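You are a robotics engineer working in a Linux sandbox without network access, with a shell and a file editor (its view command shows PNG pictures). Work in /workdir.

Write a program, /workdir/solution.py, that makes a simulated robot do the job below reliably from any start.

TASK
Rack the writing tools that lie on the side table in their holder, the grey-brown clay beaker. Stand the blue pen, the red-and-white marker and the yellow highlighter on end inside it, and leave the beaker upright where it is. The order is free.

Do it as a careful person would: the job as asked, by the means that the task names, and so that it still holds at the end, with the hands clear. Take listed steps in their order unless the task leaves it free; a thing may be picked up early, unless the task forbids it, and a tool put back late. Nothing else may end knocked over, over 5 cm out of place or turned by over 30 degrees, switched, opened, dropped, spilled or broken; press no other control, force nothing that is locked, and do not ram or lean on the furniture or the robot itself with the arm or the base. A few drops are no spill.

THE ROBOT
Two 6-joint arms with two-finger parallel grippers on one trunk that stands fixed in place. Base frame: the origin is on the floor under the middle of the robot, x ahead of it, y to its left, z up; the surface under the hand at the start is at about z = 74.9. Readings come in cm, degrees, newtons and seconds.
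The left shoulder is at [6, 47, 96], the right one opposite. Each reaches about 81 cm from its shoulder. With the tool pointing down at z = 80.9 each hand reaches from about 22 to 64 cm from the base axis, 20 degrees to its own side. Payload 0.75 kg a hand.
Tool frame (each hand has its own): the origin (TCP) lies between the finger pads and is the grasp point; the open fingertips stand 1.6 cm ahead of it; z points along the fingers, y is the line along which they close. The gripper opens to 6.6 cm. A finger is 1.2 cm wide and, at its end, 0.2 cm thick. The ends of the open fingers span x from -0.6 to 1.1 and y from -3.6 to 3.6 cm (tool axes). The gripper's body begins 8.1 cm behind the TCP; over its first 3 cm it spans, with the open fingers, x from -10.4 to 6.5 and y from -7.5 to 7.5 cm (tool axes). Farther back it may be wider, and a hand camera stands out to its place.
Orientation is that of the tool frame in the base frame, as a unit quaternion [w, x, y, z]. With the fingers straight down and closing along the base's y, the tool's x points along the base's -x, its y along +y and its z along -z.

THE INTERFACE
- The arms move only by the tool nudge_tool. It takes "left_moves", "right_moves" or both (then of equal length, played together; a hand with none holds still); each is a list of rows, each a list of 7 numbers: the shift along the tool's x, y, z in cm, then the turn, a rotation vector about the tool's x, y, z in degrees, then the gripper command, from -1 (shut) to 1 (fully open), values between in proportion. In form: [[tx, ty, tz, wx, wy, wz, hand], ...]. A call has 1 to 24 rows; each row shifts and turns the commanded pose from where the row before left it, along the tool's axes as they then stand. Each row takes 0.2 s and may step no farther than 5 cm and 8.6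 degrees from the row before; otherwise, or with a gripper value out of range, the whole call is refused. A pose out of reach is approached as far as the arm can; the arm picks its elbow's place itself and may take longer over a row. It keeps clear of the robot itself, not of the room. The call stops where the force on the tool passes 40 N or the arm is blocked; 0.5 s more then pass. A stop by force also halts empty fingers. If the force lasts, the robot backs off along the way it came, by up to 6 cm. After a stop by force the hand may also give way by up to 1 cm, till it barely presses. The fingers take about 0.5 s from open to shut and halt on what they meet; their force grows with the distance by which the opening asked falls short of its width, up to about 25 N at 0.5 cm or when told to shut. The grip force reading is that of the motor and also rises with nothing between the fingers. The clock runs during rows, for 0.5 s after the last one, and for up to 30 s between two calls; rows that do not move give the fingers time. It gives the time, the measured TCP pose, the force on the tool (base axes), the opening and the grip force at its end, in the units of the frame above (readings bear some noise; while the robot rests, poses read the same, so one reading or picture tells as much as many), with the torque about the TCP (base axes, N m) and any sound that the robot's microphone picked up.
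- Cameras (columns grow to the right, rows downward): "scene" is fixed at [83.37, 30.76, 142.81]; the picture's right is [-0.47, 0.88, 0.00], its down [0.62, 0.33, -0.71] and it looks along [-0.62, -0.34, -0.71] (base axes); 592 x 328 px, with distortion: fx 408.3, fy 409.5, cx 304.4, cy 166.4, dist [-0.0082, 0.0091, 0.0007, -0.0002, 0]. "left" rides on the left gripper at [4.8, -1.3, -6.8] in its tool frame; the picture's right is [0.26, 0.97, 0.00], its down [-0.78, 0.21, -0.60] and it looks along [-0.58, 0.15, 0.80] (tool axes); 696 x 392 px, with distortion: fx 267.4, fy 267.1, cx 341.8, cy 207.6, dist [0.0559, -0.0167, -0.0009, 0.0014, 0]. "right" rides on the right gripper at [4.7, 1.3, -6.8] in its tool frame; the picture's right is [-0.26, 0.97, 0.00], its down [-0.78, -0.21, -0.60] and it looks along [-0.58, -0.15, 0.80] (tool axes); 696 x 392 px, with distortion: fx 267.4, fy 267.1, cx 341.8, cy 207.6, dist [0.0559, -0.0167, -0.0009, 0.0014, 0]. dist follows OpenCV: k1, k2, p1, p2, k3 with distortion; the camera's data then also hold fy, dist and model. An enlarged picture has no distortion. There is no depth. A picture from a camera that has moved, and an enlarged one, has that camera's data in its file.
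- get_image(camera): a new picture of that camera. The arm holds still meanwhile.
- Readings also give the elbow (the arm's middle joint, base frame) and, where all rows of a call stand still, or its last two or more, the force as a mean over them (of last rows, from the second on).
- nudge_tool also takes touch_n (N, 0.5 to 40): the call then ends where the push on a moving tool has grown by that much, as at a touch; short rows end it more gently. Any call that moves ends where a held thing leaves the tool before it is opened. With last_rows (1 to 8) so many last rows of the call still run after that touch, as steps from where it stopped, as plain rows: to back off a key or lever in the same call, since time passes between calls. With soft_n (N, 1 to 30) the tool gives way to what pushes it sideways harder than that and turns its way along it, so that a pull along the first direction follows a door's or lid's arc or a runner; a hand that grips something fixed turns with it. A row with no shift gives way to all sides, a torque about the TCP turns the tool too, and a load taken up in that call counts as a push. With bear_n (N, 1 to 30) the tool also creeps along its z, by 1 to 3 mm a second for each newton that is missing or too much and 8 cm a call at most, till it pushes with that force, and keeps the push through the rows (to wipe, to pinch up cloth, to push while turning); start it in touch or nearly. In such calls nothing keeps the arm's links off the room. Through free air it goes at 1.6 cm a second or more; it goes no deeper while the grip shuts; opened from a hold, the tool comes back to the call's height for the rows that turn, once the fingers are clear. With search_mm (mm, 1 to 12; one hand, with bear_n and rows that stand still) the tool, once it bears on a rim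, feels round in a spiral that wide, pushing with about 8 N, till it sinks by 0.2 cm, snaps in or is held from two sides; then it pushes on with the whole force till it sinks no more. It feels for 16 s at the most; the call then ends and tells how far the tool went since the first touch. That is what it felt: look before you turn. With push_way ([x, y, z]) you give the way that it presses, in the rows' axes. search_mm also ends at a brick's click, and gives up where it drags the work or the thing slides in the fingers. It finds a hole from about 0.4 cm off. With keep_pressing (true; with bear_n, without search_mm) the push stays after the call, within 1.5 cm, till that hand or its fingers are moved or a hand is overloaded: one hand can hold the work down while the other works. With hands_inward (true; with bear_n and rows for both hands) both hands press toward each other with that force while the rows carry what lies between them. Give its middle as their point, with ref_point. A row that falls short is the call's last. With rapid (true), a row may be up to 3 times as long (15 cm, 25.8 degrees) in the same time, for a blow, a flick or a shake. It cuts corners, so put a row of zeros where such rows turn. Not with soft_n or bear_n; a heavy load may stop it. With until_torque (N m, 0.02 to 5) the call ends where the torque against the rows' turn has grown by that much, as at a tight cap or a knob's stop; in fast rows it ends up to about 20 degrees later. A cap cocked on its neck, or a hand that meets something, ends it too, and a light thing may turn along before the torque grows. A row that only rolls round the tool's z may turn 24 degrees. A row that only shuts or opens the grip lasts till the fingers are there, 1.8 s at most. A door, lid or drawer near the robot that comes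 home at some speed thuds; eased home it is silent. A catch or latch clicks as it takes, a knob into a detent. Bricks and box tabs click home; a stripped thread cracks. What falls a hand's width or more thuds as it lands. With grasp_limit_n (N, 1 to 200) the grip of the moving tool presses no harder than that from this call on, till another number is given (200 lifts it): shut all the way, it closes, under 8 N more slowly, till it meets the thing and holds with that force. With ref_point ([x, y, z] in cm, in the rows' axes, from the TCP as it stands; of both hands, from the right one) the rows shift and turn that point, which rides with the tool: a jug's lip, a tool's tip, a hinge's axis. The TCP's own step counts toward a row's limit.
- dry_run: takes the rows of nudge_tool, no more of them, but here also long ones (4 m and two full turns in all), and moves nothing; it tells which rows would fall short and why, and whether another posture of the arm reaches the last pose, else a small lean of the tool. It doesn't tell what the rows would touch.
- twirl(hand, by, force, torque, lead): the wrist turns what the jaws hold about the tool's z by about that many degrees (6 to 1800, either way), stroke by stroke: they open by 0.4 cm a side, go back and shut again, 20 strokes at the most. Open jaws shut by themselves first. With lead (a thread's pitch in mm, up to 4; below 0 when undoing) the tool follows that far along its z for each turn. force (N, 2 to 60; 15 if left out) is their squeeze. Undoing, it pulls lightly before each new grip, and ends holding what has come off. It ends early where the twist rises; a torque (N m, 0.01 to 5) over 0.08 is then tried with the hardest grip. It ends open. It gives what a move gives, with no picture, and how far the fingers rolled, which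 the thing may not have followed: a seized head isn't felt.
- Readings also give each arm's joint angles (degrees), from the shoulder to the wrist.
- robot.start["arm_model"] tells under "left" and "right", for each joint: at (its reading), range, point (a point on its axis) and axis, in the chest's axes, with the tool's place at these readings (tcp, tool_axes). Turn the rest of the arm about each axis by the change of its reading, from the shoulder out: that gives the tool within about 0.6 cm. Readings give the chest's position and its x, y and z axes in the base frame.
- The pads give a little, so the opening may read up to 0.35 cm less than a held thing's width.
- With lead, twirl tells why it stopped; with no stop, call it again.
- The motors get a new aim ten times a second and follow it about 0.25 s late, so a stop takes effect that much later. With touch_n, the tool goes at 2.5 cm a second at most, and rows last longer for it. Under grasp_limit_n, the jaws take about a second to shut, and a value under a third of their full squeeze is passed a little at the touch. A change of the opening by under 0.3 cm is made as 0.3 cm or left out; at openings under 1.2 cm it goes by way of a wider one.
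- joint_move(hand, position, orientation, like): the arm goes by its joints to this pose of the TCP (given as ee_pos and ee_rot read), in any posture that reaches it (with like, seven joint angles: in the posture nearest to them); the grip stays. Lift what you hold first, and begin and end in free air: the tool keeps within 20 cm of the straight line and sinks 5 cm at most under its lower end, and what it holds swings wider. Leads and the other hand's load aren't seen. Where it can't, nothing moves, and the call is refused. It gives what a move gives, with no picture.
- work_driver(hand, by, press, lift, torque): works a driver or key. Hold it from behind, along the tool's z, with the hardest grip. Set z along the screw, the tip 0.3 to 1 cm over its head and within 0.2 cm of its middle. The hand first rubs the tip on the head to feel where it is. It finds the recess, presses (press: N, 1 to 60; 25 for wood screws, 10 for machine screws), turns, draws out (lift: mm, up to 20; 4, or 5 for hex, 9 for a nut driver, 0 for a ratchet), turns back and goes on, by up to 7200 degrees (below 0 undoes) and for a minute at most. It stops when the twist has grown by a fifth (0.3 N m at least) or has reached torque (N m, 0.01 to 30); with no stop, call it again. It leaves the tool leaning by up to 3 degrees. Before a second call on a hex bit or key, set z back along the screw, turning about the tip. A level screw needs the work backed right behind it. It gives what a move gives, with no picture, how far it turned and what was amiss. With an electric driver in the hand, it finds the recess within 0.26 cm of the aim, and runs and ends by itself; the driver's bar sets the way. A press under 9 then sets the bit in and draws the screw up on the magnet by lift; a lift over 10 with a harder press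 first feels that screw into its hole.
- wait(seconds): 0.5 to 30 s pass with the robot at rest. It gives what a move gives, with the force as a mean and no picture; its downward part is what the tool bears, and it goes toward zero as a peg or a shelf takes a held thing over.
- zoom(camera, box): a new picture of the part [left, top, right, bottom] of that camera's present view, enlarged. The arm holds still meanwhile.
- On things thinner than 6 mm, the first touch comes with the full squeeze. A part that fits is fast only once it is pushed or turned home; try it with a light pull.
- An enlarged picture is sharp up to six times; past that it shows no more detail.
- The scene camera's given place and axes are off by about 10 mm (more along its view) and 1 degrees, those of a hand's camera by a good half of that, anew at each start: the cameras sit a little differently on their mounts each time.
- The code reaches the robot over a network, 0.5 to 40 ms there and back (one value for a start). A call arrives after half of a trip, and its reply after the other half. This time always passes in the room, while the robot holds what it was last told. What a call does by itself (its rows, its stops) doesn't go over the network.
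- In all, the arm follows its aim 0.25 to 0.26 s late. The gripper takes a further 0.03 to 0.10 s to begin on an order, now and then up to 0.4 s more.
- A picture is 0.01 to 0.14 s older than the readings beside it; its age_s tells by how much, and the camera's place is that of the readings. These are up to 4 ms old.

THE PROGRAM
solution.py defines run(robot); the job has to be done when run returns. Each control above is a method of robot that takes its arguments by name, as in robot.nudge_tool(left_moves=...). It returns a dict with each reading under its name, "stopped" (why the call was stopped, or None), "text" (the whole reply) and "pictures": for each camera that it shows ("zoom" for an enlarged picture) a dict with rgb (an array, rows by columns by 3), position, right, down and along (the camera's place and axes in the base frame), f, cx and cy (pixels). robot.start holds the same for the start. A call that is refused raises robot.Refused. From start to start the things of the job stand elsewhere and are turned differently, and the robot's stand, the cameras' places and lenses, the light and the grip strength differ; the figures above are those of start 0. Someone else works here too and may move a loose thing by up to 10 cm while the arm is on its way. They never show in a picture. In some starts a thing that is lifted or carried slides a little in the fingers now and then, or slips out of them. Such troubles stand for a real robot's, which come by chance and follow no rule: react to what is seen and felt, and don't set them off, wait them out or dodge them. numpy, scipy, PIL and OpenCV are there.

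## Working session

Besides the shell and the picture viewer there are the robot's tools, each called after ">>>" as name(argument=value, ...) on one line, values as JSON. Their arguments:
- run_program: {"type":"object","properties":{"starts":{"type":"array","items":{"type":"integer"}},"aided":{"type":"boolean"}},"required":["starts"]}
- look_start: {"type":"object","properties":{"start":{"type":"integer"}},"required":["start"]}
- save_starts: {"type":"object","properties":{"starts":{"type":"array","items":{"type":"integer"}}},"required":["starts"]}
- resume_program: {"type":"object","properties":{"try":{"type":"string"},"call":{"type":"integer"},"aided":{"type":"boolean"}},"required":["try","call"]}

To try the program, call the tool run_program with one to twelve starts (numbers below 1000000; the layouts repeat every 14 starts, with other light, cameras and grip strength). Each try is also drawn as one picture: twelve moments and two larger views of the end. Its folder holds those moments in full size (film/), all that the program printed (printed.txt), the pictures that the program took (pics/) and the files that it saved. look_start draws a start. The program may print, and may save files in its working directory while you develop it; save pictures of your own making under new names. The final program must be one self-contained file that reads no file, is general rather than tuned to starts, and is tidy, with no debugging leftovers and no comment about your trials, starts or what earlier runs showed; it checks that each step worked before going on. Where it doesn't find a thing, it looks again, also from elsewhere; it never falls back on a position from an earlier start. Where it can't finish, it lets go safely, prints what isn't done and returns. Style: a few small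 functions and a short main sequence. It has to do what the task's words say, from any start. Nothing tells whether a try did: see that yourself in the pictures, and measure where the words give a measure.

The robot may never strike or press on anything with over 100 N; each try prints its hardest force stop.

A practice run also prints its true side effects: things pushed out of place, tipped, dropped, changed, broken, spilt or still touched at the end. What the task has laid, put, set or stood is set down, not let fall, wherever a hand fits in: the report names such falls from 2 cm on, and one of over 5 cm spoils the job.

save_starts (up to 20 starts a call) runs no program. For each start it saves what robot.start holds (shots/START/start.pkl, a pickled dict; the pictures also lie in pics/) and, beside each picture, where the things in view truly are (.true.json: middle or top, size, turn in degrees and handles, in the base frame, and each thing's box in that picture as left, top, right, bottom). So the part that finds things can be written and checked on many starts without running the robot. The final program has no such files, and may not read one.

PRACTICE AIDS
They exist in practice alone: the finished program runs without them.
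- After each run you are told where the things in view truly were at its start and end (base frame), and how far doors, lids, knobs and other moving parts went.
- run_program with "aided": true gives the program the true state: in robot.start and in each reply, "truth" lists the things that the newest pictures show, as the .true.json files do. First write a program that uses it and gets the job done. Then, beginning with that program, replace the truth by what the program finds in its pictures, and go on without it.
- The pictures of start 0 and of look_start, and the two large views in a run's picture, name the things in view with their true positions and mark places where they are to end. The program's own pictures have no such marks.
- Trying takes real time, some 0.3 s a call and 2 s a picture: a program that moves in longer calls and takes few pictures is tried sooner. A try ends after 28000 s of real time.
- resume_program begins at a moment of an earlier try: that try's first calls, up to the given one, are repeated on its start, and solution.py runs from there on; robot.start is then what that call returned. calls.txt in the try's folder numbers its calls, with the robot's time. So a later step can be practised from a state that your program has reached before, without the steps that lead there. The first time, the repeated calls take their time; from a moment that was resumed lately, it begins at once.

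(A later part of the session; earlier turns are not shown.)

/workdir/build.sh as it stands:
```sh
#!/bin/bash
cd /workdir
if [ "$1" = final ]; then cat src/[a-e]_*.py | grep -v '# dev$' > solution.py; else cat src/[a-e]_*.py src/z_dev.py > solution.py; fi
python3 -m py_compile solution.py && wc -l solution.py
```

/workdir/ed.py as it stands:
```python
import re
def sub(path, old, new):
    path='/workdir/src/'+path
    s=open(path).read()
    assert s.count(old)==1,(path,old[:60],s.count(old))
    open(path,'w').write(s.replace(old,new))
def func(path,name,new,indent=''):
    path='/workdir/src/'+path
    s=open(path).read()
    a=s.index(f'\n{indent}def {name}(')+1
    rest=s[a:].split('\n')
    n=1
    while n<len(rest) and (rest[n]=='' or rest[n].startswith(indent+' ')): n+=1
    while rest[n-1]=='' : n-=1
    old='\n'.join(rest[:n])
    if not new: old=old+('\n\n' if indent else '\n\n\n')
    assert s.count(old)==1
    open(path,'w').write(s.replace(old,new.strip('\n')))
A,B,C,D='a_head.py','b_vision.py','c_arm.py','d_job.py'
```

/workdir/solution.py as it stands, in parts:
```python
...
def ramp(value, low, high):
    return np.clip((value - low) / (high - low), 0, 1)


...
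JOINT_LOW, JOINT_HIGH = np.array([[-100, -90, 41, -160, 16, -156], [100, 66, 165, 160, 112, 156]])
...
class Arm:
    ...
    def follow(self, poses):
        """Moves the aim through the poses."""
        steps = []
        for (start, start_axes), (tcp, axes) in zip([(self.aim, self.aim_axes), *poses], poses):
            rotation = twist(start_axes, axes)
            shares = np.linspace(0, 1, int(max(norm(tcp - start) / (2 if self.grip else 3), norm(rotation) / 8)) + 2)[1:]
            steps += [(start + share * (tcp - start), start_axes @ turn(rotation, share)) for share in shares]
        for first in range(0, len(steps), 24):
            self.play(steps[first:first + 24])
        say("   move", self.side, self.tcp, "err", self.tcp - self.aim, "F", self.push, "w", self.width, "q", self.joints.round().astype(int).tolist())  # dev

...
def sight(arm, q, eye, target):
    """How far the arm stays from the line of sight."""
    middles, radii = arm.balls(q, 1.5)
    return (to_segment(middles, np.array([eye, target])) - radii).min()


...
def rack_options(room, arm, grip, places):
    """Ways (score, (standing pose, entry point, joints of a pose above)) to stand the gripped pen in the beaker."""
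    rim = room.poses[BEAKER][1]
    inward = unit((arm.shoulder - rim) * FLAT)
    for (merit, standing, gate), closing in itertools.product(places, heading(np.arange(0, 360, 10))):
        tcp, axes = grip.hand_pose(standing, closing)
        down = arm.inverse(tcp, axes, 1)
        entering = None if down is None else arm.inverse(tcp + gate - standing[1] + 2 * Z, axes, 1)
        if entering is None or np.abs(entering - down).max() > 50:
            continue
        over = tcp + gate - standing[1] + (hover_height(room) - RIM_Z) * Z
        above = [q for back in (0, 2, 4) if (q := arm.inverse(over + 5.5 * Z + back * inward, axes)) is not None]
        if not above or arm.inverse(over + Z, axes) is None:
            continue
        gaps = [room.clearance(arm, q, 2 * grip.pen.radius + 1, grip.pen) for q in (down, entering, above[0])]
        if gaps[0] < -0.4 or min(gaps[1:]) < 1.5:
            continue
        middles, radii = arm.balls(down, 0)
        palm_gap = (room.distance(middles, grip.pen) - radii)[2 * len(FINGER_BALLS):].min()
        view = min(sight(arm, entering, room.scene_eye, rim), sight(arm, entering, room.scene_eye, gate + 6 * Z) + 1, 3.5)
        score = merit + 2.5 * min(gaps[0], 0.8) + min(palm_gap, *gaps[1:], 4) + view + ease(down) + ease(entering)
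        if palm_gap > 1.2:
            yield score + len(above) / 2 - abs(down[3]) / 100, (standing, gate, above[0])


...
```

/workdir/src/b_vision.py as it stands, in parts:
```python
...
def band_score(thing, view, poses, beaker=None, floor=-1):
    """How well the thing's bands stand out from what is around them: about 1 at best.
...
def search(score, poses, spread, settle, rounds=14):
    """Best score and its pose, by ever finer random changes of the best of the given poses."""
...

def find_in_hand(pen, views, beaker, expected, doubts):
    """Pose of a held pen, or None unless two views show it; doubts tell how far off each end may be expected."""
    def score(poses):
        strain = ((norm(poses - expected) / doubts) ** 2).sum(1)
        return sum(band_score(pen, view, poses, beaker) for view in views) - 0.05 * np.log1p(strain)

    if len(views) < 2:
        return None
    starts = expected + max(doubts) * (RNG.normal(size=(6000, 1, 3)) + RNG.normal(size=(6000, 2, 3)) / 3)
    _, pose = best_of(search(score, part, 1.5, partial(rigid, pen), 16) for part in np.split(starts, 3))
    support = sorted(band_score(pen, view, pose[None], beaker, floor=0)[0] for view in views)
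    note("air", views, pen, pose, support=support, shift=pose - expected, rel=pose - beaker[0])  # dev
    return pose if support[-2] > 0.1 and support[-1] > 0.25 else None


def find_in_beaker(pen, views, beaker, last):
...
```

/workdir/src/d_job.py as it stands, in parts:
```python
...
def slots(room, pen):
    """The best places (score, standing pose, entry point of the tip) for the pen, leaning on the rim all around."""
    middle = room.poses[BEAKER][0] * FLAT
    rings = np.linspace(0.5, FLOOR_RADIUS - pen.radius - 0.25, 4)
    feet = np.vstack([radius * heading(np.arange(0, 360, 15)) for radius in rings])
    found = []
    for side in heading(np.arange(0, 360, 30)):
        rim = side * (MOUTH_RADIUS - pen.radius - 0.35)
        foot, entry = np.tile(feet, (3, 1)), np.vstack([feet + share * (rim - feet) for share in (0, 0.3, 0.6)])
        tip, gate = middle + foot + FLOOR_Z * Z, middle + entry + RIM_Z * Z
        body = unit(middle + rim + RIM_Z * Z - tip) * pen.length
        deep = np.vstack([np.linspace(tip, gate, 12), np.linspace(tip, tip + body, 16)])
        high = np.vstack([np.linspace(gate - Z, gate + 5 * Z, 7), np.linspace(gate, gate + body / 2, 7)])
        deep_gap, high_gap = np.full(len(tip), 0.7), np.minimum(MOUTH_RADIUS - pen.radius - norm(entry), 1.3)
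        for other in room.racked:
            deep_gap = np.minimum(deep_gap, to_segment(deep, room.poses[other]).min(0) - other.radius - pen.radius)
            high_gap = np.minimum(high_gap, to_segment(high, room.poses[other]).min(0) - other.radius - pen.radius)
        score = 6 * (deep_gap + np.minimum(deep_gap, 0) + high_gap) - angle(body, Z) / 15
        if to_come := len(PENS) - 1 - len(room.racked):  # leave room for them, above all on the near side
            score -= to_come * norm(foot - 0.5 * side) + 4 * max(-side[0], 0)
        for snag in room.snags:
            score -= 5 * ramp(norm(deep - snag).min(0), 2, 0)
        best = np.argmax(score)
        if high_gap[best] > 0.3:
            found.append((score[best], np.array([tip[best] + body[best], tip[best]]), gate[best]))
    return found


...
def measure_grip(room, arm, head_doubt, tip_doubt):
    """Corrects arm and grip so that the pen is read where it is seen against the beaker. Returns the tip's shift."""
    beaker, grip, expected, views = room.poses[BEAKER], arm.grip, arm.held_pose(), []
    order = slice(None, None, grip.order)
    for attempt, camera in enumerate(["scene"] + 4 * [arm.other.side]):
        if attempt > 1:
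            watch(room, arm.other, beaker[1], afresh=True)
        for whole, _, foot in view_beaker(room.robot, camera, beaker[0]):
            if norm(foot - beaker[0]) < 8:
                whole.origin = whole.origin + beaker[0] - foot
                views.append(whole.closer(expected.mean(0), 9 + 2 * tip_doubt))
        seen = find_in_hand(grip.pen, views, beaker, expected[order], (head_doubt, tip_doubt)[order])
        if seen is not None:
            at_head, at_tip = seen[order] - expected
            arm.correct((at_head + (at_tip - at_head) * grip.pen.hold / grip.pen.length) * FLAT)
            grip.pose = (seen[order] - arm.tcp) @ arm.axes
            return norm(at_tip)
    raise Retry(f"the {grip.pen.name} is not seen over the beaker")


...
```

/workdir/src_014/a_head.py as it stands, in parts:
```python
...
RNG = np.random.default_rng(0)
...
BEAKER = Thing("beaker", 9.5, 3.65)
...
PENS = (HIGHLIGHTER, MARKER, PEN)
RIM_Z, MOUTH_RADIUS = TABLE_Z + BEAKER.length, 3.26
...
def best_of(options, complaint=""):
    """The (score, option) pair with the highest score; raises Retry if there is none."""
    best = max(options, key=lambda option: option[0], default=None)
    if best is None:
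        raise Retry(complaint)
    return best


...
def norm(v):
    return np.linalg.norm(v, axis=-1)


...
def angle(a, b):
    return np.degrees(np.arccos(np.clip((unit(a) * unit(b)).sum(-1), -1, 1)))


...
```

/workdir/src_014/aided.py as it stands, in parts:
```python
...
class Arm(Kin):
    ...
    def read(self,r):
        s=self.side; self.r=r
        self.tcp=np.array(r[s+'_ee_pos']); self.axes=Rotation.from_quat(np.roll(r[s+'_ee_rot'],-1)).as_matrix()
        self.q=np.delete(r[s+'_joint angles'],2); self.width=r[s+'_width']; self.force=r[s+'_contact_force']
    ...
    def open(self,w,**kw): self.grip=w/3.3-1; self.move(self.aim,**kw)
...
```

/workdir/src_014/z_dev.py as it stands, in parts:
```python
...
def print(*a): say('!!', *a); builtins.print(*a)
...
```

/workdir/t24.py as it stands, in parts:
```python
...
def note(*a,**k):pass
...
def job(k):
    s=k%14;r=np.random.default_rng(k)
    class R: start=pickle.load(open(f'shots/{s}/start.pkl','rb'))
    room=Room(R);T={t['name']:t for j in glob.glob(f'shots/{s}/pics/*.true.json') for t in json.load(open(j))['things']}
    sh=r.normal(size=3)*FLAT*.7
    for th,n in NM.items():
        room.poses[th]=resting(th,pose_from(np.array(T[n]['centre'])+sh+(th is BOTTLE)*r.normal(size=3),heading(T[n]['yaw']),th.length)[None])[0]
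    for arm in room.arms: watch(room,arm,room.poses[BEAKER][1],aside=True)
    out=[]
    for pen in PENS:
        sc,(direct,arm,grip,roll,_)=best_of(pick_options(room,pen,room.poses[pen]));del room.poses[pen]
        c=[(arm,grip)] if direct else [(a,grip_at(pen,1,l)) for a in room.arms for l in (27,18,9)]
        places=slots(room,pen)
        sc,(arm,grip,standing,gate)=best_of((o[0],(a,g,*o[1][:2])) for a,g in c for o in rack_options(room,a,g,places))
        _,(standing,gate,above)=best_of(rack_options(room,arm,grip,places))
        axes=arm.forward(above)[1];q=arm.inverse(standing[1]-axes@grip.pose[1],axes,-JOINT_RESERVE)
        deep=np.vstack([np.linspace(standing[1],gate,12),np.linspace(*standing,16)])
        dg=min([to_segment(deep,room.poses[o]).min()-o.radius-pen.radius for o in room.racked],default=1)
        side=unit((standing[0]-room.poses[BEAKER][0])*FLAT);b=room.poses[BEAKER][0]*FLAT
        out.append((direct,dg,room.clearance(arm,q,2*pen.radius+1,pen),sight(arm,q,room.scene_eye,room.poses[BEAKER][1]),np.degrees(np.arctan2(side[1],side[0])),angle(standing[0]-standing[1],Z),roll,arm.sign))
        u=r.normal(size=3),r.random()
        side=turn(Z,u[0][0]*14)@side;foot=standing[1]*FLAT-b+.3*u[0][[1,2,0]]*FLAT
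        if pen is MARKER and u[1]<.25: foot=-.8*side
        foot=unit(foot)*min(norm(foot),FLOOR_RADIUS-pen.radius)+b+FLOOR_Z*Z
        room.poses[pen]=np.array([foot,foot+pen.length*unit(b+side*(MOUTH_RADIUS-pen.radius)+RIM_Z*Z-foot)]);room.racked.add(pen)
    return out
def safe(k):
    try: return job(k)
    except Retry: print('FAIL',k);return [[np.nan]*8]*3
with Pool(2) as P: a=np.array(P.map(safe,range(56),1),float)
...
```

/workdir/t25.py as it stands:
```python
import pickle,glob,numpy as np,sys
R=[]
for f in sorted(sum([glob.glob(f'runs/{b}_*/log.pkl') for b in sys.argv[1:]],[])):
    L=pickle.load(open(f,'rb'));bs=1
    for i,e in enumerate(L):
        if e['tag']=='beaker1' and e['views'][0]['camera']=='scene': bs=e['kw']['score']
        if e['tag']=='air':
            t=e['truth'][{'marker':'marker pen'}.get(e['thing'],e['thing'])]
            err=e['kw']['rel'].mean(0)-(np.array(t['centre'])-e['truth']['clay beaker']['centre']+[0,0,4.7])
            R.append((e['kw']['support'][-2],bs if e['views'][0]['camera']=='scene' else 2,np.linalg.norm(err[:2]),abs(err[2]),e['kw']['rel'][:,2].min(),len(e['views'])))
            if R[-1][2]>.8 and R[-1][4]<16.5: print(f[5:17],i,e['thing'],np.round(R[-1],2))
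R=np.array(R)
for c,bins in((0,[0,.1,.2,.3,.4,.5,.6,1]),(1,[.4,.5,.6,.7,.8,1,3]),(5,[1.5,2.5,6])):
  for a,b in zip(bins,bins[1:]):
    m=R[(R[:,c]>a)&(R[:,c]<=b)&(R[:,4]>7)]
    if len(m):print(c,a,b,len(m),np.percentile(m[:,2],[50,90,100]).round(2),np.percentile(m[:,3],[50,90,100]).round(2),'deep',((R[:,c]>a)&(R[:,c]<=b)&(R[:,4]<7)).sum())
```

```bash
cd /workdir && python3 - <<'E'
s=open('t24.py').read()
s=s.replace("roll,arm.sign))","roll,arm.sign,angle(standing[0]-standing[1],room.scene_eye-room.poses[BEAKER][1]-8*Z),angle(Z,room.scene_eye-room.poses[BEAKER][1]-8*Z)))").replace("[np.nan]*8","[np.nan]*10")
s+="\nprint('endon',[np.nanpercentile(a[:,j,8],[0,5,10,25,50]).round() for j in range(3)]);print(a[:14,0,9].round())\n"
open('t24.py','w').write(s)
E
time python3 t24.py
```

```text
0 L -90/10 L  86/ 6  0.1  0.8 R 180/ 6  0.5  1.3 | L -90/10 L 104/16 -0.0  0.7 R 138/ 8  0.3  0.5 | L -90/10 L  90/ 3  0.3  1.3 R-103/17  0.7  0.7
1 L -90/10 R 127/ 7 -0.0  0.3 R-144/ 5  0.4  0.0 | L -90/10 R  90/ 5  0.4  0.9 R-139/11  0.6  1.2 | L -90/10 R 120/ 3  0.2  0.8 R-150/ 3  0.4 -0.2
2 L  90/10 R -60/ 5  0.3  1.2 R-150/ 6  0.4  1.4 | L  90/10 R -18/18  0.0  0.7 R-133/17  0.7  0.8 | L  90/10 R -90/ 5  0.1  1.2 R 180/ 3  0.5  1.5
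3 L  90/10 L -90/ 5 -0.0  1.2 R-138/ 8  0.6  0.4 | L  60/10 L -86/ 6  0.3  1.2 R-139/11  0.3 -0.2 | L  30/10 L -48/18  0.1  0.6 R-136/21  0.3  0.6
4 L  90/10 R -95/ 4  0.2  1.2 R 134/14  0.6  0.9 | L  90/10 R -86/ 6 -0.0  0.9 R 180/ 3  0.5  1.4 | L  90/10 R -94/ 6  0.4  1.2 R 174/ 5  0.7  1.2
5 L  90/10 R -95/ 4  0.1  1.3 R 174/ 5  0.5  1.5 | L  90/10 R -46/16  0.1  0.8 R-134/14  0.3  1.0 | L  90/10 R -95/ 4  0.2  1.1 R 135/11  0.5  1.0
6 L -90/10 L  86/ 6  0.3  1.1 L 134/14  0.7  1.1 | L -90/10 L  90/ 5  0.4  1.0 L 146/ 7  0.5  1.4 | L -90/10 L  95/ 4  0.2  1.3 L-133/17  0.6  0.8
7 R  90/10 R-104/12  0.1  0.7 R 150/ 3  0.3  1.2 | R  90/10 R-120/ 5  0.3  0.9 R 150/ 3  0.7  0.9 | R  90/10 R -95/ 4  0.2  0.9 R 180/ 3  0.3  0.9
8 L  90/10 L -90/ 5  0.1  1.2 R 144/ 5  0.4  1.5 | L  90/10 L -90/ 5  0.0  1.2 R-144/ 5  0.6  1.5 | L  90/10 L -90/ 3  0.1  1.3 R 174/ 5  0.7  1.5
9 L  90/10 R -83/ 7  0.1  1.1 R 146/ 7  0.5  1.1 | L 120/10 R -95/ 4  0.2  1.2 R 174/ 5  0.6  0.7 | L 120/10 R-104/16  0.4  0.7 R 174/ 5  0.3  0.2
10 L -90/10 L  90/ 5  0.3  1.2 R 180/ 6  0.4  1.1 | L -90/10 L  90/ 5  0.4  0.8 L 146/ 7  0.5  1.3 | L -90/10 L  94/ 6  0.1  1.1 R-138/13  0.2  0.8
11 L  90/10 R -85/ 4  0.1  1.0 R 180/ 6  0.3  1.5 | L  90/10 R -94/ 6  0.0  0.8 R 134/14  0.7  1.0 | L  90/10 R -75/14 -0.0  0.6 R-133/17  0.3  0.8
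12 L  60/10 R -86/ 6  0.2  1.2 R-176/ 7  0.5  1.1 | L  60/10 R -48/18  0.1  0.6 R-150/ 3  0.5  1.6 | L  60/10 R -86/ 6  0.4  1.2 R-176/ 7  0.4  1.4
13 L  90/10 R -90/ 5  0.4  0.9 R-146/ 7  0.5  1.4 | L -90/10 R  94/ 6  0.2  1.0 R-174/ 5  0.5  1.3 | L -90/10 R  90/ 3  0.3  1.2 R 144/ 5  0.6  1.3
highlighter indirect 0 deep [1. 1. 1. 1.] finger [0.12 0.33 0.33 0.38] hidden 8 roll 5.0 tilt 10.2
marker indirect 0 deep [-0.07  0.    0.08  0.19] finger [0.27 0.65 0.8  1.12] hidden 40 roll 7.3 tilt 7.1
pen indirect 0 deep [0.23 0.29 0.4  0.51] finger [-0.19  0.53  0.85  1.2 ] hidden 0 roll 4.0 tilt 7.5
endon [array([23., 24., 25., 38., 43.]), array([20., 22., 26., 33., 37.]), array([24., 25., 26., 36., 40.])]
[36. 34. 48. 47. 35. 33. 44. 22. 38. 47. 25. 48. 43. 55.]
real	2m33.468s
user	5m2.273s
sys	0m0.183s
```

```bash
cd /workdir && cat > e6.py <<'E'
from ed import *
sub(D,"""        if to_come := len(PENS)""","""        score += np.minimum(angle(body, room.scene_eye - tip - body), 32) / 3  # a pen seen end on is hard to find
        if to_come := len(PENS)""")
func(B,'find_in_hand','''
def find_in_hand(pen, views, beaker, expected, doubts):
    """How well the second best view shows a held pen, and its pose; doubts tell how far off each end may be."""
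    def score(poses):
        strain = ((norm(poses - expected) / doubts) ** 2).sum(1)
        return sum(band_score(pen, view, poses, beaker) for view in views) - 0.05 * np.log1p(strain)

    if len(views) < 2:
        return 0, None
    starts = expected + max(doubts) * (RNG.normal(size=(6000, 1, 3)) + RNG.normal(size=(6000, 2, 3)) / 3)
    _, pose = best_of(search(score, part, 1.5, partial(rigid, pen), 16) for part in np.split(starts, 3))
    support = sorted(band_score(pen, view, pose[None], beaker, floor=0)[0] for view in views)
    note("air", views, pen, pose, support=support, shift=pose - expected, rel=pose - beaker[0])  # dev
    return support[-2] * (support[-1] > 0.25), pose
''')
sub(D,"""        seen = find_in_hand(grip.pen, views, beaker, expected[order], (head_doubt, tip_doubt)[order])
        if seen is not None:
""","""        support, seen = find_in_hand(grip.pen, views, beaker, expected[order], (head_doubt, tip_doubt)[order])
        if support > (0.26 if attempt < 2 and expected[1, 2] > RIM_Z + 1 else 0.1):
""")
E
python3 e6.py; time python3 t24.py
```

```text
0 L -90/10 L  90/ 3  0.4  1.3 R 180/ 6  0.5  1.3 | L -90/10 L 104/16 -0.0  0.7 R 138/ 8  0.3  0.5 | L -90/10 L  90/ 3  0.3  1.3 R-103/17  0.7  0.7
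1 L -90/10 R 127/ 7 -0.0  0.3 R-144/ 5  0.4  0.0 | L -90/10 R 124/ 6  0.4  0.7 R-138/ 8  0.8  1.0 | L -90/10 R 125/ 4  0.2  0.7 R-108/ 8  0.1 -0.2
2 L  90/10 R -60/ 5  0.3  1.2 R-150/ 6  0.4  1.4 | L  90/10 R -18/18  0.0  0.7 R-133/17  0.7  0.8 | L  90/10 R -90/ 5  0.1  1.2 R 180/ 3  0.5  1.5
3 L  90/10 L -90/ 5 -0.0  1.2 R-138/ 8  0.6  0.4 | L  60/10 L -86/ 6  0.3  1.2 R-139/11  0.3 -0.2 | L  30/10 L -46/16  0.1  0.7 R-134/19  0.5  0.7
4 L  90/10 R-100/ 7  0.2  1.0 R 174/ 5  0.5  1.1 | L  90/10 R -95/ 4  0.3  1.2 R-174/ 5  0.5  0.9 | L  90/10 R -97/ 7  0.4  1.1 R 174/ 5  0.7  1.0
5 L 150/10 R-102/18  0.3  0.5 R-144/ 5  0.0  0.2 | L 150/10 R -74/16  0.1  0.8 R-165/11  0.6  0.4 | L 150/10 R -34/ 6  0.2  1.1 R-165/11  0.6  0.8
6 L -90/10 L  86/ 6  0.3  1.1 L-150/ 3  0.6  1.0 | L -90/10 L  90/ 5  0.4  1.0 L 146/ 7  0.5  1.4 | L -90/10 L  95/ 4  0.2  1.3 L-133/17  0.6  0.8
7 R 150/10 R-102/18  0.4  0.4 R-148/23 -0.6  0.3 | R 120/10 R-129/ 9  0.1  0.8 R 142/ 9  0.4  0.2 | R 120/10 R-132/18  0.4  0.4 R-177/26 -0.4 -0.2
8 L  90/10 L -90/ 5  0.1  1.2 R 144/ 5  0.4  1.5 | L  90/10 L -90/ 5  0.0  1.2 R-144/ 5  0.6  1.5 | L  90/10 L -90/ 3  0.1  1.3 R 174/ 5  0.7  1.5
9 L  90/10 R -83/ 7  0.1  1.1 R 146/ 7  0.5  1.1 | L 120/10 R -95/ 4  0.2  1.2 R 174/ 5  0.6  0.7 | L 120/10 R-104/16  0.4  0.7 R 174/ 5  0.3  0.2
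10 L -90/10 L 133/ 9  0.6  1.1 R-138/ 8  0.9  0.2 | L -90/10 L 134/12  0.6  1.0 R-172/ 9  0.7  0.6 | L -90/10 L 134/16  0.4  0.6 R-134/14  0.7  0.7
11 L  90/10 R -85/ 4  0.1  1.0 R 180/ 6  0.3  1.5 | L  90/10 R -94/ 6  0.0  0.8 R 134/14  0.7  1.0 | L  90/10 R -76/12 -0.0  0.7 R 150/ 3  0.5  1.5
12 L  60/10 R -86/ 6  0.2  1.2 R-176/ 7  0.5  1.1 | L  60/10 R -48/18  0.1  0.6 R-150/ 3  0.5  1.6 | L  60/10 R -86/ 6  0.4  1.2 R-176/ 7  0.4  1.4
13 L  90/10 R -90/ 5  0.4  0.9 R-146/ 7  0.5  1.4 | L -90/10 R  94/ 6  0.2  1.0 R-174/ 5  0.5  1.3 | L -90/10 R  90/ 3  0.3  1.2 R 144/ 5  0.6  1.3
highlighter indirect 0 deep [1. 1. 1. 1.] finger [0.12 0.33 0.33 0.4 ] hidden 6 roll 5.0 tilt 10.2
marker indirect 0 deep [-0.07  0.01  0.1   0.23] finger [0.27 0.53 0.71 1.  ] hidden 36 roll 7.7 tilt 8.1
pen indirect 0 deep [-0.62  0.27  0.41  0.51] finger [-0.2   0.17  0.54  1.  ] hidden 0 roll 3.7 tilt 8.0
endon [array([29., 31., 32., 38., 43.]), array([29., 31., 33., 35., 39.]), array([25., 32., 33., 38., 41.])]
[36. 34. 48. 47. 35. 33. 44. 22. 38. 47. 25. 48. 43. 55.]
real	2m24.951s
user	4m46.334s
sys	0m0.121s
```

```bash
cd /workdir && cat > e7.py <<'E'
from ed import *
sub(D,"""        score += np.minimum(angle(body, room.scene_eye - tip - body), 32) / 3  # a pen seen end on is hard to find
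        if to_come := len(PENS) - 1 - len(room.racked):  # leave room for them, above all on the near side
            score -= to_come * norm(foot - 0.5 * side) + 4 * max(-side[0], 0)
""","""        if to_come := len(PENS) - 1 - len(room.racked):  # leave room for them, above all on the near side
            score -= to_come * norm(foot - 0.5 * side) + 4 * max(-side[0], 0)
        score += np.minimum(angle(body, room.scene_eye - tip - body), 32) / (3 + 4 * to_come)  # hard to see end on
""")
E
python3 e7.py; time python3 t24.py
```

```text
0 L -90/10 L  90/ 5  0.0  1.2 R 180/ 6  0.5  1.3 | L -90/10 L 104/16 -0.0  0.7 R 138/ 8  0.3  0.5 | L -90/10 L  90/ 3  0.3  1.3 R-103/17  0.7  0.7
1 L -90/10 R 127/ 7 -0.0  0.3 R-144/ 5  0.4  0.0 | L -90/10 R 124/ 6  0.4  0.7 R-138/ 8  0.8  1.0 | L -90/10 R 125/ 4  0.2  0.7 R-108/ 8  0.1 -0.2
2 L  90/10 R -60/ 5  0.3  1.2 R-150/ 6  0.4  1.4 | L  90/10 R -18/18  0.0  0.7 R-133/17  0.7  0.8 | L  90/10 R -90/ 5  0.1  1.2 R 180/ 3  0.5  1.5
3 L  90/10 L -90/ 5 -0.0  1.2 R-138/ 8  0.6  0.4 | L  60/10 L -86/ 6  0.3  1.2 R-139/11  0.3 -0.2 | L  30/10 L  78/18  0.1  0.5 R-124/ 7  0.3  1.3
4 L  90/10 R -95/ 4  0.2  1.2 R 134/14  0.6  0.9 | L  90/10 R -90/ 3  0.3  0.8 R-174/ 5  0.5  1.1 | L  90/10 R -94/ 6  0.4  1.2 R 174/ 5  0.7  1.2
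5 L 150/10 R-102/18  0.3  0.5 R-144/ 5  0.0  0.2 | L 150/10 R -74/16  0.1  0.8 R-165/11  0.6  0.4 | L 150/10 R -34/ 6  0.2  1.1 R-165/11  0.6  0.8
6 L -90/10 L  86/ 6  0.3  1.1 L-150/ 3  0.6  1.0 | L -90/10 L  90/ 5  0.4  1.0 L 146/ 7  0.5  1.4 | L -90/10 L  95/ 4  0.2  1.3 L-133/17  0.6  0.8
7 R  90/10 R-104/12  0.1  0.7 R 106/21  0.2  0.6 | R  90/10 R 138/18  0.5  0.5 R-107/17  0.6  0.4 | R  90/10 R-104/16  0.1  0.4 R 134/14  0.5  0.8
8 L  90/10 L -90/ 5  0.1  1.2 R 144/ 5  0.4  1.5 | L  90/10 L -90/ 5  0.0  1.2 R-144/ 5  0.6  1.5 | L  90/10 L -90/ 3  0.1  1.3 R 174/ 5  0.7  1.5
9 L  90/10 R -83/ 7  0.1  1.1 R 146/ 7  0.5  1.1 | L 120/10 R -95/ 4  0.2  1.2 R 174/ 5  0.6  0.7 | L 120/10 R-104/16  0.4  0.7 R 174/ 5  0.3  0.2
10 L -90/10 L  90/ 5  0.3  1.2 R 180/ 6  0.4  1.1 | L -90/10 L  90/ 5  0.4  0.8 L-176/ 7  0.5  0.8 | L -90/10 L  97/ 7  0.2  1.1 R-134/14  0.7  0.7
11 L  90/10 R -85/ 4  0.1  1.0 R 180/ 6  0.3  1.5 | L  90/10 R -94/ 6  0.0  0.8 R 134/14  0.7  1.0 | L  90/10 R -46/16 -0.0  0.8 R 150/ 3  0.5  1.5
12 L  60/10 R -86/ 6  0.2  1.2 R-176/ 7  0.5  1.1 | L  60/10 R -48/18  0.1  0.6 R-150/ 3  0.5  1.6 | L  60/10 R -86/ 6  0.4  1.2 R-176/ 7  0.4  1.4
13 L  90/10 R -90/ 5  0.4  0.9 R-146/ 7  0.5  1.4 | L -90/10 R  94/ 6  0.2  1.0 R-174/ 5  0.5  1.3 | L -90/10 R  90/ 3  0.3  1.2 R 144/ 5  0.6  1.3
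highlighter indirect 0 deep [1. 1. 1. 1.] finger [0.12 0.33 0.33 0.39] hidden 7 roll 5.0 tilt 10.2
marker indirect 0 deep [-0.07  0.01  0.1   0.19] finger [0.27 0.51 0.69 1.09] hidden 39 roll 7.3 tilt 7.8
pen indirect 0 deep [0.01 0.27 0.42 0.51] finger [-0.15  0.31  0.76  1.09] hidden 0 roll 4.0 tilt 7.7
endon [array([25., 25., 31., 38., 43.]), array([20., 26., 31., 34., 39.]), array([24., 30., 33., 37., 41.])]
[36. 34. 48. 47. 35. 33. 44. 22. 38. 47. 25. 48. 43. 55.]
real	2m20.100s
user	4m37.896s
sys	0m0.167s
```

```bash
cd /workdir && ./build.sh final && awk 'length>120{print FNR": "length": "$0}' solution.py
```

```text
1085 solution.py
524: 121:             shares = np.linspace(0, 1, int(max(norm(tcp - start) / (2 if self.grip else 3), norm(rotation) / 8)) + 2)[1:]
717: 121:             gap = min(sight(arm, arm.joints, view.origin, point) for arm in room.arms for point in np.linspace(*pose, 4))
811: 123:     return -ramp(np.minimum(q - JOINT_LOW, JOINT_HIGH - q), np.array([10, 8, 25, 25, 15, 25]), 0) ** 2 @ [1, 2, 3, 1, 1, 1]
867: 122:         view = min(sight(arm, entering, room.scene_eye, rim), sight(arm, entering, room.scene_eye, gate + 6 * Z) + 1, 3.5)
```

```bash
cd /workdir && cat > e8.py <<'E'
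from ed import *
sub(C,'''        steps = []
        for (start''','''        steps, stride = [], 2 if self.grip else 3
        for (start''')
sub(C,"norm(tcp - start) / (2 if self.grip else 3)","norm(tcp - start) / stride")
sub(D,"""            gap = min(sight(arm, arm.joints, view.origin, point) for arm in room.arms for point in np.linspace(*pose, 4))""",
"""            gap = min(sight(arm, arm.joints, view.origin, spot) for arm in room.arms for spot in np.linspace(*pose, 4))""")
sub(D,"""    return -ramp(np.minimum(q - JOINT_LOW, JOINT_HIGH - q), np.array([10, 8, 25, 25, 15, 25]), 0) ** 2 @ [1, 2, 3, 1, 1, 1]""",
"""    spare = np.minimum(q - JOINT_LOW, JOINT_HIGH - q)
    return -ramp(spare, np.array([10, 8, 25, 25, 15, 25]), 0) ** 2 @ [1, 2, 3, 1, 1, 1]""")
sub(D,"""        view = min(sight(arm, entering, room.scene_eye, rim), sight(arm, entering, room.scene_eye, gate + 6 * Z) + 1, 3.5)""",
"""        view = min(sight(arm, entering, eye, rim), sight(arm, entering, eye, gate + 6 * Z) + 1, 3.5)""")
sub(D,"""    rim = room.poses[BEAKER][1]
    inward""","""    rim, eye = room.poses[BEAKER][1], room.scene_eye
    inward""")
E
python3 e8.py; ./build.sh final && awk 'length>120{print FNR": "length": "$0}' solution.py; ./build.sh
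```

```text
1086 solution.py
1158 solution.py
```

>>> run_program(starts=[0,5,8,9,12,14,7,10,29,24,35,1], aided=true)

```text
start 0: the program ran to its end; ended at 334 s after 421 calls; force stops 0; side effects: none; picture: runs/016_start0/film.png
truly, at the start (base frame, cm): pen middle [40.5, -8.5, 75.4], turned -173.0 degrees; clay beaker middle [54.2, 8.2, 79.6], turned 111.0 degrees; marker pen middle [36.6, 3.2, 75.8], turned -66.0 degrees; highlighter middle [40.4, 16.3, 75.7], turned 11.0 degrees; lid middle [60.9, -13.2, 101.2], turned -20.0 degrees; glass water bottle middle [60.9, -13.2, 88.3], turned -20.0 degrees
truly, at the end (base frame, cm): pen middle [51.9, 8.8, 82.6], turned 108.0 degrees; clay beaker middle [54.2, 8.2, 79.6], turned 111.0 degrees; marker pen middle [53.5, 10.2, 82.3], turned -32.0 degrees; highlighter middle [54.0, 6.5, 81.6], turned 77.0 degrees; lid middle [60.9, -13.2, 101.2], turned -20.0 degrees; glass water bottle middle [60.9, -13.2, 88.3], turned -20.0 degrees
Setback: the marker slipped out.
Setback: the marker slipped out.
The pen, the marker and the highlighter stand in the beaker.

start 5: the program ran to its end; ended at 316 s after 445 calls; force stops 0; side effects: none; picture: runs/016_start5/film.png
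truly, at the start (base frame, cm): pen middle [50.2, -14.1, 75.4], turned 180.0 degrees; clay beaker middle [57.7, -5.5, 79.6], turned 147.0 degrees; marker pen middle [31.2, -11.9, 75.8], turned -92.0 degrees; highlighter middle [52.1, 10.8, 75.7], turned -15.0 degrees; lid middle [65.2, -22.2, 101.2], turned -20.0 degrees; glass water bottle middle [65.2, -22.2, 88.3], turned -20.0 degrees
truly, at the end (base frame, cm): pen middle [55.5, -6.3, 82.4], turned 172.0 degrees; clay beaker middle [57.7, -5.5, 79.6], turned 147.0 degrees; marker pen middle [59.2, -6.5, 82.3], turned 130.0 degrees; highlighter middle [56.2, -4.4, 81.7], turned -25.0 degrees; lid middle [65.2, -22.2, 101.2], turned -20.0 degrees; glass water bottle middle [65.2, -22.2, 88.3], turned -20.0 degrees
Setback: the highlighter slipped out.
Setback: the marker slipped out.
The pen, the marker and the highlighter stand in the beaker.

start 8: the program ran to its end; ended at 276 s after 360 calls; force stops 0; side effects: none; picture: runs/016_start8/film.png
truly, at the start (base frame, cm): pen middle [45.7, -24.9, 75.4], turned 144.0 degrees; clay beaker middle [47.1, 2.3, 79.6], turned -180.0 degrees; marker pen middle [34.7, 5.6, 75.8], turned -84.0 degrees; highlighter middle [45.0, 13.3, 75.7], turned -173.0 degrees; lid middle [62.7, -22.2, 101.2], turned -20.0 degrees; glass water bottle middle [62.7, -22.2, 88.3], turned -20.0 degrees
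truly, at the end (base frame, cm): pen middle [47.1, 0.9, 81.9], turned -130.0 degrees; clay beaker middle [47.0, 2.3, 79.6], turned 179.0 degrees; marker pen middle [45.4, 2.2, 82.1], turned -27.0 degrees; highlighter middle [47.3, 4.1, 81.7], turned 70.0 degrees; lid middle [62.7, -22.2, 101.2], turned -20.0 degrees
The pen, the marker and the highlighter stand in the beaker.

start 9: the program ran to its end; ended at 226 s after 329 calls; force stops 0; side effects: none; picture: runs/016_start9/film.png
truly, at the start (base frame, cm): pen middle [52.7, -17.1, 75.4], turned 94.0 degrees; clay beaker middle [62.8, -3.4, 79.6], turned -31.0 degrees; marker pen middle [35.8, -8.7, 75.8], turned -14.0 degrees; highlighter middle [52.9, 8.9, 75.7], turned 60.0 degrees; lid middle [60.9, -24.9, 101.2], turned -20.0 degrees; glass water bottle middle [60.9, -24.9, 88.3], turned -20.0 degrees
truly, at the end (base frame, cm): pen middle [63.1, -5.1, 81.9], turned -29.0 degrees; clay beaker middle [62.8, -3.4, 79.6], turned -32.0 degrees; marker pen middle [64.0, -4.1, 82.3], turned 44.0 degrees; highlighter middle [62.5, -1.8, 81.6], turned 81.0 degrees; lid middle [60.9, -24.9, 101.2], turned -20.0 degrees; glass water bottle middle [60.9, -24.9, 88.3], turned -20.0 degrees
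The pen, the marker and the highlighter stand in the beaker.

start 12: the program ran to its end; ended at 274 s after 376 calls; force stops 0; side effects: none; picture: runs/016_start12/film.png
truly, at the start (base frame, cm): pen middle [39.9, -6.9, 75.4], turned 71.0 degrees; clay beaker middle [43.7, 10.5, 79.6], turned 136.0 degrees; marker pen middle [25.3, 8.7, 75.8], turned -70.0 degrees; highlighter middle [36.9, 22.4, 75.7], turned -135.0 degrees; lid middle [55.9, -5.4, 101.2], turned -20.0 degrees; glass water bottle middle [55.9, -5.4, 88.3], turned -20.0 degrees
truly, at the end (base frame, cm): pen middle [41.0, 10.8, 82.6], turned -12.0 degrees; clay beaker middle [43.7, 10.5, 79.6], turned 136.0 degrees; marker pen middle [43.8, 8.7, 82.3], turned 14.0 degrees; highlighter middle [44.7, 12.1, 81.7], turned -129.0 degrees; lid middle [55.9, -5.4, 101.2], turned -20.0 degrees; glass water bottle middle [55.9, -5.4, 88.3], turned -20.0 degrees
Setback: the highlighter slipped out.
The pen, the marker and the highlighter stand in the beaker.

start 14: the program ran to its end; ended at 248 s after 337 calls; force stops 0; side effects: none; picture: runs/016_start14/film.png
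truly, at the start (base frame, cm): pen middle [40.5, -8.5, 75.4], turned -173.0 degrees; clay beaker middle [54.2, 8.2, 79.6], turned 111.0 degrees; marker pen middle [36.6, 3.2, 75.8], turned -66.0 degrees; highlighter middle [40.4, 16.3, 75.7], turned 11.0 degrees; lid middle [60.9, -13.2, 101.2], turned -20.0 degrees; glass water bottle middle [60.9, -13.2, 88.3], turned -20.0 degrees
truly, at the end (base frame, cm): pen middle [51.7, 8.2, 82.7], turned 161.0 degrees; clay beaker middle [54.2, 8.2, 79.6], turned 111.0 degrees; marker pen middle [53.9, 10.4, 82.3], turned -63.0 degrees; highlighter middle [54.1, 6.4, 81.7], turned 81.0 degrees; lid middle [60.9, -13.2, 101.2], turned -20.0 degrees; glass water bottle middle [60.9, -13.2, 88.3], turned -20.0 degrees
The pen, the marker and the highlighter stand in the beaker.

start 7: the program ran to its end; ended at 268 s after 378 calls; force stops 0; side effects: none; picture: runs/016_start7/film.png
truly, at the start (base frame, cm): pen middle [31.4, -14.0, 75.4], turned -73.0 degrees; clay beaker middle [55.8, -13.5, 79.6], turned -112.0 degrees; marker pen middle [41.6, -10.3, 75.8], turned 40.0 degrees; highlighter middle [39.5, 6.4, 75.7], turned -112.0 degrees; lid middle [55.9, -24.2, 101.2], turned -20.0 degrees; glass water bottle middle [55.9, -24.2, 88.3], turned -20.0 degrees
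truly, at the end (base frame, cm): pen middle [53.2, -13.4, 82.6], turned -134.0 degrees; clay beaker middle [55.8, -13.5, 79.6], turned -112.0 degrees; marker pen middle [54.9, -14.4, 82.1], turned 13.0 degrees; highlighter middle [55.9, -11.9, 81.6], turned 60.0 degrees; lid middle [55.9, -24.2, 101.2], turned -20.0 degrees; glass water bottle middle [55.9, -24.2, 88.3], turned -20.0 degrees
Setback: the highlighter met something on its way into the beaker.
The pen, the marker and the highlighter stand in the beaker.

start 10: the program ran to its end; ended at 269 s after 341 calls; force stops 0; side effects: none; picture: runs/016_start10/film.png
truly, at the start (base frame, cm): pen middle [42.8, -3.1, 75.4], turned 29.0 degrees; clay beaker middle [49.3, 15.1, 79.6], turned 104.0 degrees; marker pen middle [31.1, 2.0, 75.8], turned -67.0 degrees; highlighter middle [40.2, 25.0, 75.7], turned 170.0 degrees; lid middle [55.9, -5.7, 101.2], turned -20.0 degrees; glass water bottle middle [55.9, -5.7, 88.3], turned -20.0 degrees
truly, at the end (base frame, cm): pen middle [46.9, 14.7, 82.6], turned 69.0 degrees; clay beaker middle [49.3, 15.2, 79.6], turned 104.0 degrees; marker pen middle [49.4, 17.2, 82.3], turned -76.0 degrees; highlighter middle [48.3, 13.7, 81.6], turned -137.0 degrees; lid middle [55.9, -5.7, 101.2], turned -20.0 degrees; glass water bottle middle [55.9, -5.7, 88.3], turned -20.0 degrees
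The pen, the marker and the highlighter stand in the beaker.

start 29: the program ran to its end; ended at 247 s after 333 calls; force stops 0; side effects: none; picture: runs/016_start29/film.png
truly, at the start (base frame, cm): pen middle [50.1, -12.8, 75.4], turned 18.0 degrees; clay beaker middle [54.9, 6.0, 79.6], turned 99.0 degrees; marker pen middle [33.6, -13.5, 75.8], turned -15.0 degrees; highlighter middle [42.3, 12.3, 75.7], turned 44.0 degrees; lid middle [56.1, -22.2, 101.2], turned -20.0 degrees; glass water bottle middle [56.1, -22.2, 88.3], turned -20.0 degrees
truly, at the end (base frame, cm): pen middle [52.6, 5.7, 82.5], turned -11.0 degrees; clay beaker middle [54.9, 6.0, 79.6], turned 99.0 degrees; marker pen middle [55.7, 4.1, 82.3], turned -67.0 degrees; highlighter middle [54.7, 7.9, 81.7], turned -96.0 degrees; lid middle [56.1, -22.2, 101.2], turned -20.0 degrees; glass water bottle middle [56.1, -22.2, 88.3], turned -20.0 degrees
The pen, the marker and the highlighter stand in the beaker.

start 24: the program ran to its end; ended at 292 s after 357 calls; force stops 0; side effects: none; picture: runs/016_start24/film.png
truly, at the start (base frame, cm): pen middle [42.8, -3.1, 75.4], turned 29.0 degrees; clay beaker middle [49.3, 15.1, 79.6], turned 104.0 degrees; marker pen middle [31.1, 2.0, 75.8], turned -67.0 degrees; highlighter middle [40.2, 25.0, 75.7], turned 170.0 degrees; lid middle [55.9, -5.7, 101.2], turned -20.0 degrees; glass water bottle middle [55.9, -5.7, 88.3], turned -20.0 degrees
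truly, at the end (base frame, cm): pen middle [47.8, 15.1, 81.8], turned 46.0 degrees; clay beaker middle [49.3, 15.1, 79.6], turned 104.0 degrees; marker pen middle [50.9, 14.0, 82.2], turned 100.0 degrees; highlighter middle [49.0, 13.6, 81.6], turned -77.0 degrees; lid middle [55.9, -5.7, 101.2], turned -20.0 degrees; glass water bottle middle [55.9, -5.7, 88.3], turned -20.0 degrees
Setback: the highlighter is not seen over the beaker.
The pen, the marker and the highlighter stand in the beaker.

start 35: the program ran to its end; ended at 250 s after 344 calls; force stops 0; side effects: none; picture: runs/016_start35/film.png
truly, at the start (base frame, cm): pen middle [31.4, -14.0, 75.4], turned -73.0 degrees; clay beaker middle [55.8, -13.5, 79.6], turned -112.0 degrees; marker pen middle [41.6, -10.3, 75.8], turned 40.0 degrees; highlighter middle [39.5, 6.4, 75.7], turned -112.0 degrees; lid middle [55.9, -24.2, 101.2], turned -20.0 degrees; glass water bottle middle [55.9, -24.2, 88.3], turned -20.0 degrees
truly, at the end (base frame, cm): pen middle [56.0, -15.4, 81.9], turned -33.0 degrees; clay beaker middle [55.8, -13.6, 79.6], turned -113.0 degrees; marker pen middle [54.5, -12.2, 82.2], turned -13.0 degrees; highlighter middle [57.0, -14.6, 81.6], turned -10.0 degrees; lid middle [55.9, -24.2, 101.2], turned -20.0 degrees; glass water bottle middle [55.9, -24.2, 88.3], turned -20.0 degrees
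The pen, the marker and the highlighter stand in the beaker.

start 1: the program ran to its end; ended at 253 s after 393 calls; force stops 0; side effects: none; picture: runs/016_start1/film.png
truly, at the start (base frame, cm): pen middle [50.1, -12.8, 75.4], turned 18.0 degrees; clay beaker middle [54.9, 6.0, 79.6], turned 99.0 degrees; marker pen middle [33.6, -13.5, 75.8], turned -15.0 degrees; highlighter middle [42.3, 12.3, 75.7], turned 44.0 degrees; lid middle [56.1, -22.2, 101.2], turned -20.0 degrees; glass water bottle middle [56.1, -22.2, 88.3], turned -20.0 degrees
truly, at the end (base frame, cm): pen middle [53.1, 4.3, 82.6], turned 93.0 degrees; clay beaker middle [54.9, 6.0, 79.6], turned 99.0 degrees; marker pen middle [54.1, 6.8, 82.0], turned 166.0 degrees; highlighter middle [54.6, 4.3, 81.6], turned 83.0 degrees; lid middle [56.1, -22.2, 101.2], turned -20.0 degrees; glass water bottle middle [56.1, -22.2, 88.3], turned -20.0 degrees
Setback: the pen met something on its way into the beaker.
The pen, the marker and the highlighter stand in the beaker.
```

```bash
cd /workdir && cp -r src src_016; grep -H '!!' runs/016_*/out.txt | cut -c1-220; python3 t25.py 016
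```

```text
runs/016_start0/out.txt:  119 !! TEXT stopped in row 5 (left hand): the held thing left the tool; the commanded pose is now the measured one
runs/016_start0/out.txt:  119 !! Setback: the marker slipped out.
runs/016_start0/out.txt:  164 !! TEXT stopped in row 5 (left hand): the held thing left the tool; the commanded pose is now the measured one
runs/016_start0/out.txt:  164 !! Setback: the marker slipped out.
runs/016_start0/out.txt:  330 !! The pen, the marker and the highlighter stand in the beaker.
runs/016_start1/out.txt:  205 !! Setback: the pen met something on its way into the beaker.
runs/016_start1/out.txt:  248 !! The pen, the marker and the highlighter stand in the beaker.
runs/016_start10/out.txt:   78 !! TRUE moved clay beaker [49.40,14.90,79.80] 3
runs/016_start10/out.txt:   79 !! TRUE moved clay beaker [49.20,15.20,79.60] 0
runs/016_start10/out.txt:  263 !! The pen, the marker and the highlighter stand in the beaker.
runs/016_start12/out.txt:   47 !! TEXT stopped in row 6 (left hand): the held thing left the tool; the commanded pose is now the measured one
runs/016_start12/out.txt:   47 !! Setback: the highlighter slipped out.
runs/016_start12/out.txt:  268 !! The pen, the marker and the highlighter stand in the beaker.
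runs/016_start14/out.txt:  243 !! The pen, the marker and the highlighter stand in the beaker.
runs/016_start24/out.txt:   94 !! Setback: the highlighter is not seen over the beaker.
runs/016_start24/out.txt:  288 !! The pen, the marker and the highlighter stand in the beaker.
runs/016_start29/out.txt:  242 !! The pen, the marker and the highlighter stand in the beaker.
runs/016_start35/out.txt:  225 !! TRUE moved clay beaker [55.60,-13.70,79.80] 3
runs/016_start35/out.txt:  227 !! TRUE moved clay beaker [55.70,-13.60,79.70] 1
runs/016_start35/out.txt:  244 !! The pen, the marker and the highlighter stand in the beaker.
runs/016_start5/out.txt:   41 !! TEXT stopped in row 5 (left hand): the held thing left the tool; the commanded pose is now the measured one
runs/016_start5/out.txt:   41 !! Setback: the highlighter slipped out.
runs/016_start5/out.txt:  132 !! TRUE moved clay beaker [58.00,-5.40,79.80] 3
runs/016_start5/out.txt:  133 !! TRUE moved clay beaker [57.70,-5.50,79.60] 0
runs/016_start5/out.txt:  181 !! TEXT stopped in row 10 (right hand): the held thing left the tool; the commanded pose is now the measured one
runs/016_start5/out.txt:  181 !! Setback: the marker slipped out.
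runs/016_start5/out.txt:  311 !! The pen, the marker and the highlighter stand in the beaker.
runs/016_start7/out.txt:   72 !! Setback: the highlighter met something on its way into the beaker.
runs/016_start7/out.txt:  262 !! The pen, the marker and the highlighter stand in the beaker.
runs/016_start8/out.txt:  272 !! The pen, the marker and the highlighter stand in the beaker.
runs/016_start9/out.txt:  220 !! The pen, the marker and the highlighter stand in the beaker.
016_start9/l 107 marker [ 0.41  0.92  0.81  0.36 14.09  2.  ]
0 0.1 0.2 6 [0.18 0.53 0.55] [0.14 0.6  0.87] deep 3
0 0.2 0.3 10 [0.26 0.39 0.77] [0.27 0.42 0.43] deep 5
0 0.3 0.4 21 [0.42 0.59 1.12] [0.31 0.6  2.16] deep 8
0 0.4 0.5 29 [0.38 0.7  0.81] [0.25 0.53 0.67] deep 12
0 0.5 0.6 41 [0.28 0.54 0.61] [0.25 0.73 0.93] deep 6
0 0.6 1 38 [0.21 0.58 1.43] [0.15 0.39 0.98] deep 3
1 0.6 0.7 9 [0.26 0.62 0.74] [0.38 0.67 0.67] deep 3
1 0.7 0.8 49 [0.23 0.53 1.43] [0.23 0.48 0.87] deep 22
1 0.8 1 86 [0.35 0.58 1.12] [0.21 0.67 2.16] deep 8
1 1 3 1 [0.19 0.19 0.19] [0.26 0.26 0.26] deep 0
5 1.5 2.5 136 [0.28 0.57 1.12] [0.23 0.6  2.16] deep 37
5 2.5 6 9 [0.48 0.82 1.43] [0.18 0.27 0.34] deep 0
```

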